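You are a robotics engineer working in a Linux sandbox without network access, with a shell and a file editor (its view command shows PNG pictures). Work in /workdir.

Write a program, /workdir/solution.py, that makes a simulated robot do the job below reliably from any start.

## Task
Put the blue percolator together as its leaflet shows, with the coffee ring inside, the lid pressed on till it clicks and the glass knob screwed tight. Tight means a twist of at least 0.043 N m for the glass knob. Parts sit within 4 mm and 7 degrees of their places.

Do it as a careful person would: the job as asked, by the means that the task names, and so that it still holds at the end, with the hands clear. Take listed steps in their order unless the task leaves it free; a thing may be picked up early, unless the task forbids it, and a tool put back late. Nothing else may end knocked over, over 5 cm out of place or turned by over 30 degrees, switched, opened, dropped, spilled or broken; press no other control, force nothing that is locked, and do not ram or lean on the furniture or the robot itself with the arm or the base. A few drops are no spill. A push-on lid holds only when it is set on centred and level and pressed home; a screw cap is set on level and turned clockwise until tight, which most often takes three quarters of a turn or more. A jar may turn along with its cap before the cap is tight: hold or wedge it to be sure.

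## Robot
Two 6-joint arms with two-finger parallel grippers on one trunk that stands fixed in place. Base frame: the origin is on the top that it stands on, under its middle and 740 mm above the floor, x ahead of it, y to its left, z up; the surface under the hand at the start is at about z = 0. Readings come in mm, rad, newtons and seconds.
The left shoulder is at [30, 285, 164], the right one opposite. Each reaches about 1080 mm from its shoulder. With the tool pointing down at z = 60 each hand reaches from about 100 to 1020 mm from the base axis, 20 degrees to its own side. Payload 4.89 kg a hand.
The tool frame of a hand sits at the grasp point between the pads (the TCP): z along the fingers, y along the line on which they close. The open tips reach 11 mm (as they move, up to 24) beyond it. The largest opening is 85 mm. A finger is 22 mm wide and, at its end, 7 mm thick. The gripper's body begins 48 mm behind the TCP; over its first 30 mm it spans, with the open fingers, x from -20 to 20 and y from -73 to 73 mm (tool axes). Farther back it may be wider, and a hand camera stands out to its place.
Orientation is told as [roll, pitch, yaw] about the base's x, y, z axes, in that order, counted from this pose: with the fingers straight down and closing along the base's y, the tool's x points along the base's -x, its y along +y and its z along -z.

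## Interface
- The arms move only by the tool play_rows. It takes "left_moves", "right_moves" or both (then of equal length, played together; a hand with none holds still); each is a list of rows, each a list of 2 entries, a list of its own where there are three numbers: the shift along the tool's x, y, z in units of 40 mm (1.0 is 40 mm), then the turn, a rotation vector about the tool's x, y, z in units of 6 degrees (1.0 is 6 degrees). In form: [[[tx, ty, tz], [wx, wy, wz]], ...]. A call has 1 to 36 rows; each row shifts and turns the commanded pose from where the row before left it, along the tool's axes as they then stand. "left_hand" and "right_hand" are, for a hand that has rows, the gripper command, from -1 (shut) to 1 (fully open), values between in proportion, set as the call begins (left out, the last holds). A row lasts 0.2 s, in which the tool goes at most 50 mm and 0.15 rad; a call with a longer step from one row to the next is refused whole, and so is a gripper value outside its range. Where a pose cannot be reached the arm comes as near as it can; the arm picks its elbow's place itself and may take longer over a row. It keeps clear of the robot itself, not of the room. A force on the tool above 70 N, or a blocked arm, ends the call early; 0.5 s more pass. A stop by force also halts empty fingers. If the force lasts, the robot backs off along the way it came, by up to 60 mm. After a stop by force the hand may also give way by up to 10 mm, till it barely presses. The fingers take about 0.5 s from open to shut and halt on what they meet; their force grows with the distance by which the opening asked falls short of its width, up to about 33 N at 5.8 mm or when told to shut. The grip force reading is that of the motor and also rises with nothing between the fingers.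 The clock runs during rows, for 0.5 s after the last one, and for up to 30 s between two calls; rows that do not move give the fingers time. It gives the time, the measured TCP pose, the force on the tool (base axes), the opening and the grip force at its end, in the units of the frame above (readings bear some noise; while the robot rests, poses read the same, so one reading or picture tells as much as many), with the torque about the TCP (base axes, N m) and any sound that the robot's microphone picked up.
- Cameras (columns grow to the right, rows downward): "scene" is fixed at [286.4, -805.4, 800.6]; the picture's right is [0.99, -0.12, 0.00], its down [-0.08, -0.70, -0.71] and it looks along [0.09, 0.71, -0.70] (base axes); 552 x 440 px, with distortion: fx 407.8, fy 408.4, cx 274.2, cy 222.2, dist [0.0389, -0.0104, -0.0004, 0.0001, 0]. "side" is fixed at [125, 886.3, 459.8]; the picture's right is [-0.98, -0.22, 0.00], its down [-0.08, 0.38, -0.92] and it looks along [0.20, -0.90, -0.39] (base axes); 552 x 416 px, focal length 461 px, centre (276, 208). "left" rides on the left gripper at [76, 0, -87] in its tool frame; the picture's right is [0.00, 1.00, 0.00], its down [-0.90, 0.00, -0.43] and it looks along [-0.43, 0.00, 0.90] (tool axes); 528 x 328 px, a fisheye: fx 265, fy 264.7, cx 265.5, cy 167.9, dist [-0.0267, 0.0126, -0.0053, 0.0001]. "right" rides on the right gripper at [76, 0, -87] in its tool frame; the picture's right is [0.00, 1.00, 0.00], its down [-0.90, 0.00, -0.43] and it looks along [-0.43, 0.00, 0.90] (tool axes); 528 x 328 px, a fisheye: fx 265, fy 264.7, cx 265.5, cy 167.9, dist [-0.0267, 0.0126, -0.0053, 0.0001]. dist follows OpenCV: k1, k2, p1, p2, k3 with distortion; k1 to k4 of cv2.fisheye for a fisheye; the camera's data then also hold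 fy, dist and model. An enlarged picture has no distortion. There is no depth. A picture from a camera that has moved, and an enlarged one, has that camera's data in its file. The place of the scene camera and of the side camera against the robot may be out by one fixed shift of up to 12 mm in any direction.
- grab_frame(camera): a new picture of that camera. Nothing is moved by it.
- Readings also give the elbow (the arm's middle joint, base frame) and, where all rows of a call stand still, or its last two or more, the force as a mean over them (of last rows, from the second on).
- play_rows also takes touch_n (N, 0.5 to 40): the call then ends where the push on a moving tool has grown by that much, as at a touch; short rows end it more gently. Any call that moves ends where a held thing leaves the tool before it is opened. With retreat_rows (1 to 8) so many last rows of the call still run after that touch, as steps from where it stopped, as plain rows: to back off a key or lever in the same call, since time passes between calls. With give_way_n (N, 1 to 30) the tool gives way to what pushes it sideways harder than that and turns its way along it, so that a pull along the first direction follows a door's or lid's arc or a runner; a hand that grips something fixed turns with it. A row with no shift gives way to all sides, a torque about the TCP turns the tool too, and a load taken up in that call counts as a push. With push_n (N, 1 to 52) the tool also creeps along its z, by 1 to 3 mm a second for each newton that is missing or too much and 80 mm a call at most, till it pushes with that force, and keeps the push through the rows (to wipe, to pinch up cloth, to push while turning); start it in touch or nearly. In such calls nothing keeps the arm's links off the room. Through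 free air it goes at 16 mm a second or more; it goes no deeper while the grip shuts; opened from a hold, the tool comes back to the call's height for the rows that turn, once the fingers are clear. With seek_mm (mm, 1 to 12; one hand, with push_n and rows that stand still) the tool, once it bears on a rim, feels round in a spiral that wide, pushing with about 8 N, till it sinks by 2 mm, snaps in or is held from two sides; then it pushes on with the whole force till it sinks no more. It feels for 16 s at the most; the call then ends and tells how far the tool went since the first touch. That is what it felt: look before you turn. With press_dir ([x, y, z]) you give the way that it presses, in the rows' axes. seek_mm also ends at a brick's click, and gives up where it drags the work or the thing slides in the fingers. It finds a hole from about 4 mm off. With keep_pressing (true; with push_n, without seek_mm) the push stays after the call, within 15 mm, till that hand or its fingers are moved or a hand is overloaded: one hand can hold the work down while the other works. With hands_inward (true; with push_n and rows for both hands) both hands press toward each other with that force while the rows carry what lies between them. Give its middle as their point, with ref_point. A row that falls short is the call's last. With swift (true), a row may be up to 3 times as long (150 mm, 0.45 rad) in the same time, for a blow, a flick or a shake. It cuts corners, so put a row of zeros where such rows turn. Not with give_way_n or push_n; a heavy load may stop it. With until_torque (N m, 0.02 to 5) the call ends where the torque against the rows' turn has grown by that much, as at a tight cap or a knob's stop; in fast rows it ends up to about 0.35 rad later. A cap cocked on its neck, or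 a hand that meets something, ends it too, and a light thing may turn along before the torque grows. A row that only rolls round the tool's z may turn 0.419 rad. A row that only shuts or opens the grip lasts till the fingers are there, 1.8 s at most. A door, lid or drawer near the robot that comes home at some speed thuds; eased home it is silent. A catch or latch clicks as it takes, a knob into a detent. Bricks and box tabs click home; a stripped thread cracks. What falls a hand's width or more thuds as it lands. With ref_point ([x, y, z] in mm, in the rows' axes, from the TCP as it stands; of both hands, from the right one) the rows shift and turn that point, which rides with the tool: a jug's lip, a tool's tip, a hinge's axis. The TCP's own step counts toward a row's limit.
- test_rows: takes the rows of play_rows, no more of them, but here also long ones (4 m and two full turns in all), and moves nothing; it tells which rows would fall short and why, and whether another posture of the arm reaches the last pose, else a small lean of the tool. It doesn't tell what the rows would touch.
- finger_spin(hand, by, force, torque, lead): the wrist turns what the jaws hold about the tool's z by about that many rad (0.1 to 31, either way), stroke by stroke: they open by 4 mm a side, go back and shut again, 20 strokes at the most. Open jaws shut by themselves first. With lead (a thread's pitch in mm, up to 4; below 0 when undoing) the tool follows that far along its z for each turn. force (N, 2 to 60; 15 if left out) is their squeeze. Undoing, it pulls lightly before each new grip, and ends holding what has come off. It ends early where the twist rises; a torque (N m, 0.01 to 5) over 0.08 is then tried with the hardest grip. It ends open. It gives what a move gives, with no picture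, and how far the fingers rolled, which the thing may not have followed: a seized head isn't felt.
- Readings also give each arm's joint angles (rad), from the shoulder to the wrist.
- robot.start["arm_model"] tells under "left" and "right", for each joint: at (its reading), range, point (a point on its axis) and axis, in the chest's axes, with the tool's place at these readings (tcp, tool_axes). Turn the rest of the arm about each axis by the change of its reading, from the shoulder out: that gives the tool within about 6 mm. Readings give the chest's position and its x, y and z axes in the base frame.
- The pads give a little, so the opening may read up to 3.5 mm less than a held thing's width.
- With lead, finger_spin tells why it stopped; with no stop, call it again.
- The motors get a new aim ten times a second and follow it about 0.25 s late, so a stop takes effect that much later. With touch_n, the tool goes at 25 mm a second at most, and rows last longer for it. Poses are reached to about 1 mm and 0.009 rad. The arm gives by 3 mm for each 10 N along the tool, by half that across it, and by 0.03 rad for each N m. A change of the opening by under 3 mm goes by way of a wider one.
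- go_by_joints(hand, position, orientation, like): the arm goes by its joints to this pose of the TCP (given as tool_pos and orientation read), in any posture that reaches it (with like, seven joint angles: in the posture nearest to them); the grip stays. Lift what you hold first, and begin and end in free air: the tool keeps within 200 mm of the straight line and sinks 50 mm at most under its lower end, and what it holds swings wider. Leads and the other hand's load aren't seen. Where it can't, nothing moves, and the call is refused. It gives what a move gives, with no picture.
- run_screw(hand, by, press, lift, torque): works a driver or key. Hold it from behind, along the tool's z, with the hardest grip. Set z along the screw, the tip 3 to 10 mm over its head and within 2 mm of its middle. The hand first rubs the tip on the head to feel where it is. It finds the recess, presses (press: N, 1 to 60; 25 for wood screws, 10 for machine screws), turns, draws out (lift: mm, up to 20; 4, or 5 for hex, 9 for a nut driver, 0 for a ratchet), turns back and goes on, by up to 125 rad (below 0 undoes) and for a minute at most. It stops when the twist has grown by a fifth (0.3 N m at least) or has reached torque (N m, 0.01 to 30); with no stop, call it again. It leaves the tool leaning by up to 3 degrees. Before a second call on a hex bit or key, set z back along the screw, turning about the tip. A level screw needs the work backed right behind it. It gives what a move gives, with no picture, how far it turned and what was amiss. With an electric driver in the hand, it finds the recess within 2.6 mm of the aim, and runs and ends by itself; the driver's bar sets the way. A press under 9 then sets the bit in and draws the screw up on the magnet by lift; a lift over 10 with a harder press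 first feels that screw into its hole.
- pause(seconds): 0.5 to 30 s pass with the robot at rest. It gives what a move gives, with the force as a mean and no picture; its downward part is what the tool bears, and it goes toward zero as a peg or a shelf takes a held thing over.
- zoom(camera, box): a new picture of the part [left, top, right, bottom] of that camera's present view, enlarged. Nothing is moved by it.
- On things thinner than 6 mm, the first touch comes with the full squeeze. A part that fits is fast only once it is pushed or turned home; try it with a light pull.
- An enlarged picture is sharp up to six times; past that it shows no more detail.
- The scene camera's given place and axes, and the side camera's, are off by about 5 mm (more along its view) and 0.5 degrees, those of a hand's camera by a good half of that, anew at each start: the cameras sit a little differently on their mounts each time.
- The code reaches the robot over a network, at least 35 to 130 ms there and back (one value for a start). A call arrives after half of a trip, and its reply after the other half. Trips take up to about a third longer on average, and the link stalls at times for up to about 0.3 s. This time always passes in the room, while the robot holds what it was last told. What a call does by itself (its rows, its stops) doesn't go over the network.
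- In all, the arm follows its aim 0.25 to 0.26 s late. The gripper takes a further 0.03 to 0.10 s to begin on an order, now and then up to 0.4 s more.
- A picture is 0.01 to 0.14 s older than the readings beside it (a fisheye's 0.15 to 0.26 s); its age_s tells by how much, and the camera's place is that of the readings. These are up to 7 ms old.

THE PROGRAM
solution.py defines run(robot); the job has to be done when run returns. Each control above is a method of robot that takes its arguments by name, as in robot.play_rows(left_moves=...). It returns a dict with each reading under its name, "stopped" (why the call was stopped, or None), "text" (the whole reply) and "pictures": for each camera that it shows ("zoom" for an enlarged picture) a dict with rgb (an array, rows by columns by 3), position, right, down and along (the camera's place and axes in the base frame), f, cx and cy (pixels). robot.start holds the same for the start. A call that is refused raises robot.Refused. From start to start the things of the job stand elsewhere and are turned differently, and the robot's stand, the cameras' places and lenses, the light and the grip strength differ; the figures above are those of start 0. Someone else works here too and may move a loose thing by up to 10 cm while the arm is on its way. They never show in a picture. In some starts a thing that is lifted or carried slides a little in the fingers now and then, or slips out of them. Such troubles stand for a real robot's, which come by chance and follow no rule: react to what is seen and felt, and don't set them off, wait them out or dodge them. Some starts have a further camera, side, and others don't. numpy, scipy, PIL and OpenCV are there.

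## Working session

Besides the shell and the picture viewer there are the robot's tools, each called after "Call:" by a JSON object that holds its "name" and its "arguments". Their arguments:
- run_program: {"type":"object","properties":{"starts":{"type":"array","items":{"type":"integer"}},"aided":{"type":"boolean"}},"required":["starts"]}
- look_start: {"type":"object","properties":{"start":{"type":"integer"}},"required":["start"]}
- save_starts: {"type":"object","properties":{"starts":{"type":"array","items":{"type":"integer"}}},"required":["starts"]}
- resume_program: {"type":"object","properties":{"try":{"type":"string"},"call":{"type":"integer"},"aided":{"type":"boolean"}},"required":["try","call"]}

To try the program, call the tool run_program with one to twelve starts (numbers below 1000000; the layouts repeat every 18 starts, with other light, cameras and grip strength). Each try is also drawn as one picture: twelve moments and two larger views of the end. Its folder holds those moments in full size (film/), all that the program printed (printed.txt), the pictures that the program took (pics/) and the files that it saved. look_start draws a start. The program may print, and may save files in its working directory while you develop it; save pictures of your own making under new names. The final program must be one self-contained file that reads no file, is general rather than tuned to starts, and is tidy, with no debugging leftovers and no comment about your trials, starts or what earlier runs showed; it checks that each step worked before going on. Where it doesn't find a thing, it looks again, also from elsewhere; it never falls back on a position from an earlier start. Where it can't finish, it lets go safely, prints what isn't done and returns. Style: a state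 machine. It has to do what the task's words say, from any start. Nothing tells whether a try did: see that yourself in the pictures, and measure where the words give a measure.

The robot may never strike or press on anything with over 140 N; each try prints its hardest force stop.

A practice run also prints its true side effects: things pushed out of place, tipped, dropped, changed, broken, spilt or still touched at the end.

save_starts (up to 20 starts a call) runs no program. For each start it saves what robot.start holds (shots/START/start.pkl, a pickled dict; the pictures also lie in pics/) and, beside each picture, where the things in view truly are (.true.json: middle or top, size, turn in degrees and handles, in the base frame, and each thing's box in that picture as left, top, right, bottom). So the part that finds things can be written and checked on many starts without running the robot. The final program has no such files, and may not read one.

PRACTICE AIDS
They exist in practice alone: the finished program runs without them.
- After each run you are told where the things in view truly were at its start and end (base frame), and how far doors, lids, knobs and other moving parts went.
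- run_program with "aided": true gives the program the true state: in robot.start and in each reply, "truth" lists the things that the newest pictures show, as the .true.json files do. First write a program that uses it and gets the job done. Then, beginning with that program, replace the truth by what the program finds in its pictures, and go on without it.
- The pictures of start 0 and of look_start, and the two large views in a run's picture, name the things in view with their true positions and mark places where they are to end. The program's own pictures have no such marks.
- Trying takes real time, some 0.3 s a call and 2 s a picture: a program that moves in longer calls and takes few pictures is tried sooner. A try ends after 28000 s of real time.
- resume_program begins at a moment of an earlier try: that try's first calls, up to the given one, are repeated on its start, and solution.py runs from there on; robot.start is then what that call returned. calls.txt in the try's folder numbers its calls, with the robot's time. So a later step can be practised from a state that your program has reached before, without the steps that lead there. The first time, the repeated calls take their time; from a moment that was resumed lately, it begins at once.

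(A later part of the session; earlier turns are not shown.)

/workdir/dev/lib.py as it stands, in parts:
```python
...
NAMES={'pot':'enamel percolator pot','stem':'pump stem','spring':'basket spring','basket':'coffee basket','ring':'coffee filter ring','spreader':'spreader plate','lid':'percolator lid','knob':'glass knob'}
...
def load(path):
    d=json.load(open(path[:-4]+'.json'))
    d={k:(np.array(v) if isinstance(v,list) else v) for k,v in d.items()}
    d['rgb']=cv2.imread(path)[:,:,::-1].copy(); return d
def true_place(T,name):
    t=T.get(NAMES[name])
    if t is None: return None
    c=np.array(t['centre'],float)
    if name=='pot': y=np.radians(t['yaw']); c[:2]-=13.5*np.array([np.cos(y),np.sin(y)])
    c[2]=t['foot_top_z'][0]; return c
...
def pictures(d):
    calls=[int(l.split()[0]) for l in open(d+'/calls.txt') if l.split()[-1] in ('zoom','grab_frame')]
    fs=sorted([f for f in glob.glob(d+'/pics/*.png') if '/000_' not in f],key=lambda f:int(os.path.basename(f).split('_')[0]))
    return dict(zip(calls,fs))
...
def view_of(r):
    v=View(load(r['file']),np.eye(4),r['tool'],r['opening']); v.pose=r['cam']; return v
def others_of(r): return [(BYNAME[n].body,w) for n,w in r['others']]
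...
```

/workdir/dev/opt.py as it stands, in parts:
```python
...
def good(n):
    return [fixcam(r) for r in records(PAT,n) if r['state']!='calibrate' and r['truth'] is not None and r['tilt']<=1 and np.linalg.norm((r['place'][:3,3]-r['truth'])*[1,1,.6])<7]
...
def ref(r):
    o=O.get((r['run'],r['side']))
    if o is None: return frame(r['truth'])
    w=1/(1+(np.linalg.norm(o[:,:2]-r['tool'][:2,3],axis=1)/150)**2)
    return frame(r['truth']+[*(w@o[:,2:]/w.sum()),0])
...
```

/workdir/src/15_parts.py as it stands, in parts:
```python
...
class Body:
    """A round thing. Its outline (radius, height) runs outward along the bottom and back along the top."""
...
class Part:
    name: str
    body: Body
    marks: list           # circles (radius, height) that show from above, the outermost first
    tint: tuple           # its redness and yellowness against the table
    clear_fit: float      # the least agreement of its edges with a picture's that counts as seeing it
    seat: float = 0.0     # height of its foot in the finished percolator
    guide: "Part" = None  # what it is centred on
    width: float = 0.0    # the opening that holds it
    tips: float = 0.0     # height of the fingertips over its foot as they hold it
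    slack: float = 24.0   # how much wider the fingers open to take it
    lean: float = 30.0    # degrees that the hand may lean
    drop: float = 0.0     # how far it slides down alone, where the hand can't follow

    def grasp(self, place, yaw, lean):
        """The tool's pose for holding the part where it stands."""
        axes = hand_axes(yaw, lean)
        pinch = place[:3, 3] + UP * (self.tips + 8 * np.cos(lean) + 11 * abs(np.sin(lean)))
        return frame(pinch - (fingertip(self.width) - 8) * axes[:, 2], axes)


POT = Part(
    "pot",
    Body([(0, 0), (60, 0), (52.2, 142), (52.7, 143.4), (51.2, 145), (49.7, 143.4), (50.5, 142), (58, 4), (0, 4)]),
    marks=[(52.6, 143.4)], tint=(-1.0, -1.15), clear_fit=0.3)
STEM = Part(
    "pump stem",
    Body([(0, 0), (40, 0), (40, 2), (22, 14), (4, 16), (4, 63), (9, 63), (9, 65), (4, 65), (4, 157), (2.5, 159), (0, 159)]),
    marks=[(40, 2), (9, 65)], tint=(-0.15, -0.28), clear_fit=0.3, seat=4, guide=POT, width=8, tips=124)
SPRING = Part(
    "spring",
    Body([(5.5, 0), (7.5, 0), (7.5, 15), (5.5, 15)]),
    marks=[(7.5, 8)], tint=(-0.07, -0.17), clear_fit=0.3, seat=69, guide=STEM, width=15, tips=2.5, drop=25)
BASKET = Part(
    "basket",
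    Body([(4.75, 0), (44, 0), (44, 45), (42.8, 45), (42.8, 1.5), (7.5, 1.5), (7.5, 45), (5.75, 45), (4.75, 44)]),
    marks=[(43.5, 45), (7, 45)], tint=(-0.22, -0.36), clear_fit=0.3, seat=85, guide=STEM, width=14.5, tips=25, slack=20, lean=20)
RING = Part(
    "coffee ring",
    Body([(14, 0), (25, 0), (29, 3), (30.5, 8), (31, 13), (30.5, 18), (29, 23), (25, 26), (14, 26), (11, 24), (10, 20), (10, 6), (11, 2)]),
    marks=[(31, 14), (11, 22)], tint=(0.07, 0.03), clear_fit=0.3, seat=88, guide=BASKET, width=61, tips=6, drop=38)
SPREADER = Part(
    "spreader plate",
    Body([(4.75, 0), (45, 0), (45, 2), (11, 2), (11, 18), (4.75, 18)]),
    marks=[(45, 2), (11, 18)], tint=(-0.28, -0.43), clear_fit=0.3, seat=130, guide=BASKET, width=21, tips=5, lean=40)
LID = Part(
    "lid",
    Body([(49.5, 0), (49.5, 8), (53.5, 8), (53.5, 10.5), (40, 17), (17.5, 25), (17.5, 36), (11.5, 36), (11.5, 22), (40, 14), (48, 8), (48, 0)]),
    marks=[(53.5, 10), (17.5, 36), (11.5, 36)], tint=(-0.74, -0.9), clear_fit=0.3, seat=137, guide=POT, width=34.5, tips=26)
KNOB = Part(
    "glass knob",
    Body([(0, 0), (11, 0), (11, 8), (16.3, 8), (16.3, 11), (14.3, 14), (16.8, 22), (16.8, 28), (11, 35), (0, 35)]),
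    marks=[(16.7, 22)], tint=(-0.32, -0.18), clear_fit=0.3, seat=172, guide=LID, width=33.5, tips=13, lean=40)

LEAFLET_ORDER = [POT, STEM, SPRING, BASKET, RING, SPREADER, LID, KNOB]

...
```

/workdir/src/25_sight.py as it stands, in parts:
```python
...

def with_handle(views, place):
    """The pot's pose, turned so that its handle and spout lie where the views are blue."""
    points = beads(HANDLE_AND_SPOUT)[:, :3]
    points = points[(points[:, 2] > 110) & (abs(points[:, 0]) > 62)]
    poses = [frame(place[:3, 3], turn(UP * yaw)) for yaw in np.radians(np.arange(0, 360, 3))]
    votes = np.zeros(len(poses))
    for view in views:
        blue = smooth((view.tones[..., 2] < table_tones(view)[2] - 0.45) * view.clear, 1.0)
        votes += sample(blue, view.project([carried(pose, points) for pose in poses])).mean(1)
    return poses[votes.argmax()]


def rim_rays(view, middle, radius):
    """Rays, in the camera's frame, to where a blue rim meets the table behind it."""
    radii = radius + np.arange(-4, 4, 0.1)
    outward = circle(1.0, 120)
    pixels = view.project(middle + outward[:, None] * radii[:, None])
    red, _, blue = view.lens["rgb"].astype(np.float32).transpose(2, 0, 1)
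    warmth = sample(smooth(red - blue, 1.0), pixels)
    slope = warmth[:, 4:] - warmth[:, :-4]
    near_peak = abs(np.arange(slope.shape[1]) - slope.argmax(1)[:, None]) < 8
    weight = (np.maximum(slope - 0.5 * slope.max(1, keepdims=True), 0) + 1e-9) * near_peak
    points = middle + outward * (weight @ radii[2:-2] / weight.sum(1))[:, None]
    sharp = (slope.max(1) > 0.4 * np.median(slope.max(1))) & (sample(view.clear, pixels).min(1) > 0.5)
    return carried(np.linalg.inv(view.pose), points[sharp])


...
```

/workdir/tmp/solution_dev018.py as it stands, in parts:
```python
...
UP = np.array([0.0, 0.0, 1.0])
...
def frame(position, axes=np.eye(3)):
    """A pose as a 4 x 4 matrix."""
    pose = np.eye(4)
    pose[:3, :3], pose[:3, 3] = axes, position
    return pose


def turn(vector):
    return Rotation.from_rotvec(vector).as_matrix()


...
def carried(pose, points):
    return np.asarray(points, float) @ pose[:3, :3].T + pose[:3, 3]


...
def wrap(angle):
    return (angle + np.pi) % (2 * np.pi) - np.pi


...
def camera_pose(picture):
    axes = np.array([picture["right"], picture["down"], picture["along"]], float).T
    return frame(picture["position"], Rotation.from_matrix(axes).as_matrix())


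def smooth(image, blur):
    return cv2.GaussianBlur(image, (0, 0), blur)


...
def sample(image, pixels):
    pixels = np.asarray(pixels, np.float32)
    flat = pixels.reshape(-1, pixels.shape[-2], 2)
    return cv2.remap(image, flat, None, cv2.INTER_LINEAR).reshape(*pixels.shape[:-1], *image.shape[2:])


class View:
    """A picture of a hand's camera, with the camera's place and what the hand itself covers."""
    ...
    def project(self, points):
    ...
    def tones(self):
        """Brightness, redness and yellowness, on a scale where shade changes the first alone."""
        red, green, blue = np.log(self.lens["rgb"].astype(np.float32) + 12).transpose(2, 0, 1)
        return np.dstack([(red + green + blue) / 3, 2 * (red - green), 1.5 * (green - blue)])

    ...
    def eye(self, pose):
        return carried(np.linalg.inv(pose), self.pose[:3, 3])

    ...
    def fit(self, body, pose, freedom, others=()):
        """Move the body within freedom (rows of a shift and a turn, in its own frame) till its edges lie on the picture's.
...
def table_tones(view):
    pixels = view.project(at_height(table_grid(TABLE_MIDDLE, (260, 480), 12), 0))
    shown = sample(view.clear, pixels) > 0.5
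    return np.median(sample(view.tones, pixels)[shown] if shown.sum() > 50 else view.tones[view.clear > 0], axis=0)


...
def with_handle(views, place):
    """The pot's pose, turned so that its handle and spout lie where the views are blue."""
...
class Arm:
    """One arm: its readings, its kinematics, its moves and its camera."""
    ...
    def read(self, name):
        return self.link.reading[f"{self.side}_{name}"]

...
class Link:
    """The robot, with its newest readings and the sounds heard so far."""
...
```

```bash
cd /workdir/dev && cat >> lib.py <<'E'
MOUNT=None
def survey_views(d,first=0,count=6):
    """the wide pictures of a try, as Views"""
    global MOUNT
    if MOUNT is None:
        class R: start=pickle.load(open('shots/0/start.pkl','rb'))
        MOUNT=Arm(Link(R),'left').mount
    fs=[f for c,f in sorted(pictures(d).items()) if 'zoom' not in f][first:first+count]
    out=[]
    for f in fs:
        p=load(f); out.append(View(p,np.eye(4),camera_pose(p)@np.linalg.inv(MOUNT),85.0))
    return out
def layout(s):
    T={}
    for f in glob.glob(f'shots/{s%18}/pics/*.true.json'):
        for t in json.load(open(f))['things']: T[t['name']]=t
    if s%18==13: T['basket spring']=dict(centre=[116,160,8],foot_top_z=[0,16])
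    return T
E
cat > t11.py <<'E'
from lib import *
def with_handle2(views, place):
    x=np.r_[np.arange(64,102,4.0),-np.arange(58,72,4.0)]
    bar=np.stack([x,0*x,np.where(x>0,121,140)],-1)
    poses=[frame(place[:3,3],turn(UP*yaw)) for yaw in np.radians(np.arange(0,360,3))]
    votes=np.zeros(len(poses))
    for view in views:
        blue = smooth((view.tones[..., 2] < table_tones(view)[2] - 0.45) * view.clear, 1.0)
        on,left,right=(sample(blue,view.project([carried(pose,bar+[0,y,0]) for pose in poses])) for y in (0,17,-17))
        votes+=(on-np.maximum(left,right)).clip(0).mean(1)
    return poses[votes.argmax()],votes
for d in sorted(glob.glob('runs/01[678]_*')):
    s=int(d.split('start')[1]); T=layout(s); p=true_place(T,'pot')+[2,-3,0]; y=T[NAMES['pot']]['yaw']
    V=survey_views(d)
    a=with_handle(V,frame(p)); b,v=with_handle2(V,frame(p))
    e=lambda w:int(np.degrees(wrap(np.arctan2(w[1,0],w[0,0])-np.radians(y))))
    far=abs(wrap(np.radians(np.arange(0,360,3)-y)))>0.4
    print(s,e(a),e(b),v.max().round(2),v[far].max().round(2),'single',[e(with_handle2([w],frame(p))[0]) for w in V])
E
python3 t11.py; cat ../tmp/o1.txt ../tmp/o2.txt
```

```text
18 96 -1 2.41 0.85 single [0, 0, 93, 3, -1, 0]
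19 -179 0 3.26 1.47 single [0, 0, -4, 0, -1, -1]
20 -2 0 3.94 0.97 single [2, 0, 0, 0, 0, 0]
21 0 -2 2.53 1.15 single [66, -5, -5, -2, -2, -2]
22 -176 0 1.85 1.2 single [-8, 0, -2, -5, -20, 6]
23 0 -2 2.0 1.31 single [-2, 0, 178, 25, -2, 0]
24 -129 0 2.5 0.85 single [-2, 0, 0, -6, 2, 6]
27 0 3 3.08 0.76 single [6, 0, 3, 6, 0, 0]
29 -3 -3 2.58 1.66 single [-6, -3, 47, -3, -3, 0]
31 -1 -1 2.53 1.55 single [-4, -1, -46, 163, -1, -1]
32 -178 -5 2.32 1.83 single [-5, -5, -1, -1, -173, -5]
33 4 -1 2.11 1.38 single [-4, 0, -178, -1, -1, 0]
18 -1 -1 2.19 0.85 single [156, 0, 28, -1, 0, -4]
19 0 0 2.96 1.27 single [0, 0, -1, -1, -1, -113]
21 0 -5 2.43 1.01 single [60, -5, -2, -2, -5, 0]
25 0 0 2.32 1.23 single [-165, -173, 144, 0, 2, 2]
27 0 0 3.47 1.14 single [6, 0, 3, 0, 0, 0]
29 0 -3 2.34 1.57 single [-6, -3, -33, -3, 0, -108]
30 -180 0 2.96 1.09 single [174, 0, 134, 3, 0, -2]
knob 24 old 0.477
start 0.571
end 0.755 [(0.0, 0.0), (12.0, 0.0), (12.0, 8.0), (16.5, 8.0), (16.5, 11.0), (14.8, 13.5), (17.0, 18.5), (17.0, 26.5), (14.75, 31.5), (10.0, 34.0), (0.0, 35.0)]
   knob find 4 mean [-0.1  -0.12  0.63] sd [0.34 0.3 ] minq 0.53
   knob approach 5 mean [-0.29  0.06  0.71] sd [0.62 0.39] minq 0.66
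   knob carry 10 mean [-0.15  0.02  0.69] sd [0.44 0.42] minq 0.58
   knob verify 5 mean [0.02 0.14 0.74] sd [0.72 0.07] minq 0.63
spring 32 old 0.519
start 0.567
end 0.628 [(6.0, 0.0), (7.1, 0.0), (7.1, 15.5), (7.0, 15.5)]
   spring find 8 mean [-0.14  0.45  0.65] sd [0.55 0.66] minq 0.59
   spring approach 7 mean [-0.04  0.3   0.59] sd [0.43 0.65] minq 0.53
   spring carry 12 mean [ 0.3  -0.04  0.66] sd [0.49 0.4 ] minq 0.54
   spring verify 5 mean [0.25 0.09 0.71] sd [0.26 0.37] minq 0.69
ring 24 old 0.567
start 0.567
end 0.687 [(14.0, 0.0), (25.0, 0.0), (30.0, 4.0), (29.5, 9.25), (30.75, 14.25), (30.5, 18.25), (29.0, 23.0), (25.0, 26.0), (14.0, 26.0), (10.0, 23.5), (8.5, 21.0), (8.5, 8.5), (11.75, 2.0)]
   ring find 5 mean [ 0.25 -0.04  0.6 ] sd [0.29 0.22] minq 0.56
   ring approach 5 mean [0.21 0.06 0.66] sd [0.23 0.31] minq 0.63
   ring carry 9 mean [0.38 0.26 0.63] sd [0.27 0.4 ] minq 0.46
   ring verify 5 mean [0.31 0.03 0.72] sd [0.23 0.39] minq 0.67
pot 37 old 0.501
start 0.501
end 0.776 [(0.0, 0.0), (61.0, 0.0), (52.2, 141.0), (51.7, 142.4), (52.7, 144.0), (50.7, 143.4), (50.5, 142.0), (59.0, 4.0), (0.0, 4.0)]
   pot verify 37 mean [ 0.28 -0.06  0.82] sd [0.49 0.45] minq 0.71
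basket 39 old 0.604
start 0.604
end 0.753 [(5.75, 0.0), (44.0, 0.0), (44.0, 45.0), (42.3, 45.0), (42.3, 3.5), (7.5, 3.5), (7.5, 44.25), (5.5, 44.25), (5.5, 44.0)]
   basket find 7 mean [-0.06 -0.09  0.79] sd [0.22 0.25] minq 0.7
   basket approach 5 mean [-0.04 -0.08  0.7 ] sd [0.26 0.39] minq 0.67
   basket carry 12 mean [ 0.05 -0.11  0.66] sd [0.39 0.48] minq 0.63
   basket verify 15 mean [0.03 0.11 0.81] sd [0.37 0.27] minq 0.7
spreader 24 old 0.675
start 0.675
end 0.8 [(5.0, 0.0), (45.0, 0.0), (45.0, 2.75), (11.0, 2.75), (11.0, 18.0), (5.75, 18.0)]
   spreader find 5 mean [-0.16 -0.02  0.83] sd [0.09 0.23] minq 0.82
   spreader approach 5 mean [-0.1   0.13  0.72] sd [0.22 0.16] minq 0.66
   spreader carry 9 mean [0.04 0.01 0.67] sd [0.4  0.41] minq 0.58
   spreader verify 5 mean [-0.39 -0.02  0.85] sd [0.21 0.36] minq 0.82
lid 35 old 0.774
start 0.774
end 0.815 [(49.5, 0.0), (49.5, 10.5), (53.5, 10.5), (53.5, 11.0), (40.0, 17.0), (17.5, 25.0), (17.5, 35.5), (11.5, 35.5), (11.5, 22.5), (40.0, 14.0), (48.0, 8.0), (48.0, 0.0)]
   lid find 7 mean [-0.04  0.01  0.84] sd [0.21 0.27] minq 0.82
   lid approach 6 mean [-0.14  0.04  0.81] sd [0.14 0.18] minq 0.78
   lid carry 12 mean [0.06 0.16 0.71] sd [0.25 0.32] minq 0.65
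   lid verify 10 mean [-0.16  0.02  0.81] sd [0.59 0.36] minq 0.75
stem 27 old 0.744
start 0.744
end 0.784 [(0.0, 0.0), (40.0, 0.0), (40.0, 2.5), (22.0, 14.0), (4.0, 14.0), (4.0, 64.75), (9.0, 64.75), (9.0, 65.0), (4.0, 65.0), (4.0, 158.0), (2.5, 159.0), (0.0, 159.0)]
   stem find 11 mean [-0.09  0.03  0.74] sd [0.25 0.15] minq 0.67
   stem approach 8 mean [ 0.11 -0.05  0.73] sd [0.24 0.23] minq 0.67
   stem carry 14 mean [ 0.13 -0.04  0.76] sd [0.34 0.44] minq 0.7
   stem verify 20 mean [-0.02 -0.04  0.78] sd [0.32 0.49] minq 0.6
```

```bash
cd /workdir && python3 - <<'E'
import re
s=open('src/15_parts.py').read()
a=s.index('POT = Part('); b=s.index('LEAFLET_ORDER')
s=s[:a]+'''POT = Part(
    "pot",
    Body([(0, 0), (61, 0), (52.2, 141), (51.7, 142.4), (52.7, 144), (50.7, 143.4), (50.5, 142), (59, 4), (0, 4)]),
    marks=[(52.6, 145)], tint=(-1.0, -1.15))
STEM = Part(
    "pump stem",
    Body([(0, 0), (40, 0), (40, 2.5), (22, 14), (4, 14), (4, 64.5), (9, 64.5), (9, 65), (4, 65), (4, 158), (2.5, 159), (0, 159)]),
    marks=[(40, 2), (9, 65)], tint=(-0.15, -0.28), seat=4, guide=POT, width=8, tips=124)
SPRING = Part(
    "spring",
    Body([(6, 0), (7.2, 0), (7.2, 15.5), (7, 15.5)]),
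    marks=[(7.5, 8)], tint=(-0.07, -0.17), seat=69, guide=STEM, width=15, tips=2.5, drop=25)
BASKET = Part(
    "basket",
    Body([(5.5, 0), (44, 0), (44, 45), (42.3, 45), (42.3, 3.5), (7.5, 3.5), (7.5, 44.3), (5.5, 44.3)]),
    marks=[(43.5, 45), (7, 45)], tint=(-0.22, -0.36), seat=85, guide=STEM, width=14.5, tips=25, slack=20, lean=20)
RING = Part(
    "coffee ring",
    Body([(14, 0), (25, 0), (29.5, 4), (30.8, 14), (30.5, 18), (29, 23), (25, 26), (14, 26), (10, 23.5), (8.5, 21), (8.5, 8), (11, 2)]),
    marks=[(31, 14), (11, 22)], tint=(0.07, 0.03), seat=88, guide=BASKET, width=61, tips=6, drop=38)
SPREADER = Part(
    "spreader plate",
    Body([(5.7, 0), (45, 0), (45, 2.7), (11, 2.7), (11, 18), (5.7, 18)]),
    marks=[(45, 2), (11, 18)], tint=(-0.28, -0.43), seat=130, guide=BASKET, width=21, tips=5, lean=40)
LID = Part(
    "lid",
    Body([(49.5, 0), (49.5, 10), (53.5, 10), (53.5, 11), (40, 17), (17.5, 25), (17.5, 35.5), (11.5, 35.5), (11.5, 22), (48, 8), (48, 0)]),
    marks=[(53.5, 10.5), (17.5, 36), (11.5, 36)], tint=(-0.74, -0.9), seat=137, guide=POT, width=34.5, tips=26)
KNOB = Part(
    "glass knob",
    Body([(0, 0), (12, 0), (12, 8), (16.5, 8), (16.5, 11), (14.8, 13.5), (17, 18.5), (17, 26.5), (14.8, 31.5), (10, 34), (0, 35)]),
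    marks=[(16.7, 22)], tint=(-0.32, -0.18), seat=172, guide=LID, width=33.5, tips=13, lean=40)

'''+s[b:]
s=s.replace("    clear_fit: float      # the least agreement of its edges with a picture's that counts as seeing it\n","")
open('src/15_parts.py','w').write(s)
s=open('src/25_sight.py').read()
a=s.index('def with_handle'); b=s.index('def rim_rays')
s=s[:a]+'''def with_handle(views, place):
    """The pot's pose, turned so that its handle and spout lie where the views show a narrow blue stripe."""
    stripe = np.array([(x, 0, 121) for x in range(64, 102, 4)] + [(-x, 0, 140) for x in range(58, 72, 4)])
    poses = [frame(place[:3, 3], turn(UP * yaw)) for yaw in np.radians(np.arange(0, 360, 3))]
    votes = np.zeros(len(poses))
    for view in views:
        blue = smooth((view.tones[..., 2] < table_tones(view)[2] - 0.45) * view.clear, 1.0)
        on, left, right = (sample(blue, view.project([carried(pose, stripe + [0, y, 0]) for pose in poses])) for y in (0, 17, -17))
        votes += (on - np.maximum(left, right)).clip(0).mean(1)
    return poses[votes.argmax()]


'''+s[b:]
open('src/25_sight.py','w').write(s)
E
cd dev && cat > t12.py <<'E'
from opt import *
order=list(P)
# a part that is missing from its seat: use pictures of the state before it
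for n in order[1:]:
    prev=order[order.index(n)-1]; Q=[]
    rs=[r for r in good(prev) if r['state']=='verify'] if prev!='pot' else []
    rs+=[r for r in good('lid' if n=='knob' else 'pot') if r['state']=='carry' and not r['hand'] and (r['others'] and r['others'][-1][0]==P[n].name)]
    for r in rs:
        v=view_of(r); p0=ref(r); stack=[(P[m].body,frame([*p0[:2,3],P[m].seat])) for m in order[:order.index(n)]]
        p,q=v.fit(P[n].body,frame([*p0[:2,3],P[n].seat]),[[4,0,0,0,0,0],[0,4,0,0,0,0]],stack); Q.append(q)
    Y=[view_of(r).fit(P[n].body,ref(r),[[4,0,0,0,0,0],[0,4,0,0,0,0]],others_of(r))[1] for r in good(n) if r['state']=='verify']
    print(n,'absent',np.round(Q,2),'present',np.round(Y,2))
E
python3 t12.py
```

```text
stem absent [0.2  0.18 0.24 0.18 0.19 0.19 0.25] present [0.84 0.83 0.8  0.84 0.81 0.85 0.86]
spring absent [0.29 0.32 0.29 0.29 0.29 0.24 0.32 0.33 0.3  0.3  0.39 0.21 0.39 0.34] present [0.73 0.66 0.75 0.66 0.7 ]
basket absent [0.26 0.22 0.12 0.1  0.21 0.29 0.31 0.33 0.33 0.36 0.32] present [0.81 0.79 0.72 0.73 0.8 ]
ring absent [0.2  0.17 0.25 0.22 0.22 0.19 0.22 0.2  0.22 0.22] present [0.76 0.77 0.69 0.71 0.75]
spreader absent [0.27 0.36 0.29 0.35 0.29 0.43 0.42 0.4  0.45 0.42] present [0.81 0.88 0.83 0.82 0.86]
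lid absent [0.2  0.16 0.21 0.22 0.22 0.25 0.19 0.22 0.25 0.23 0.23 0.22] present [0.84 0.82 0.81 0.81 0.77]
knob absent [0.27 0.25 0.33 0.24 0.27 0.39 0.52 0.5  0.33 0.2 ] present [0.75 0.67 0.64 0.78 0.88]
```

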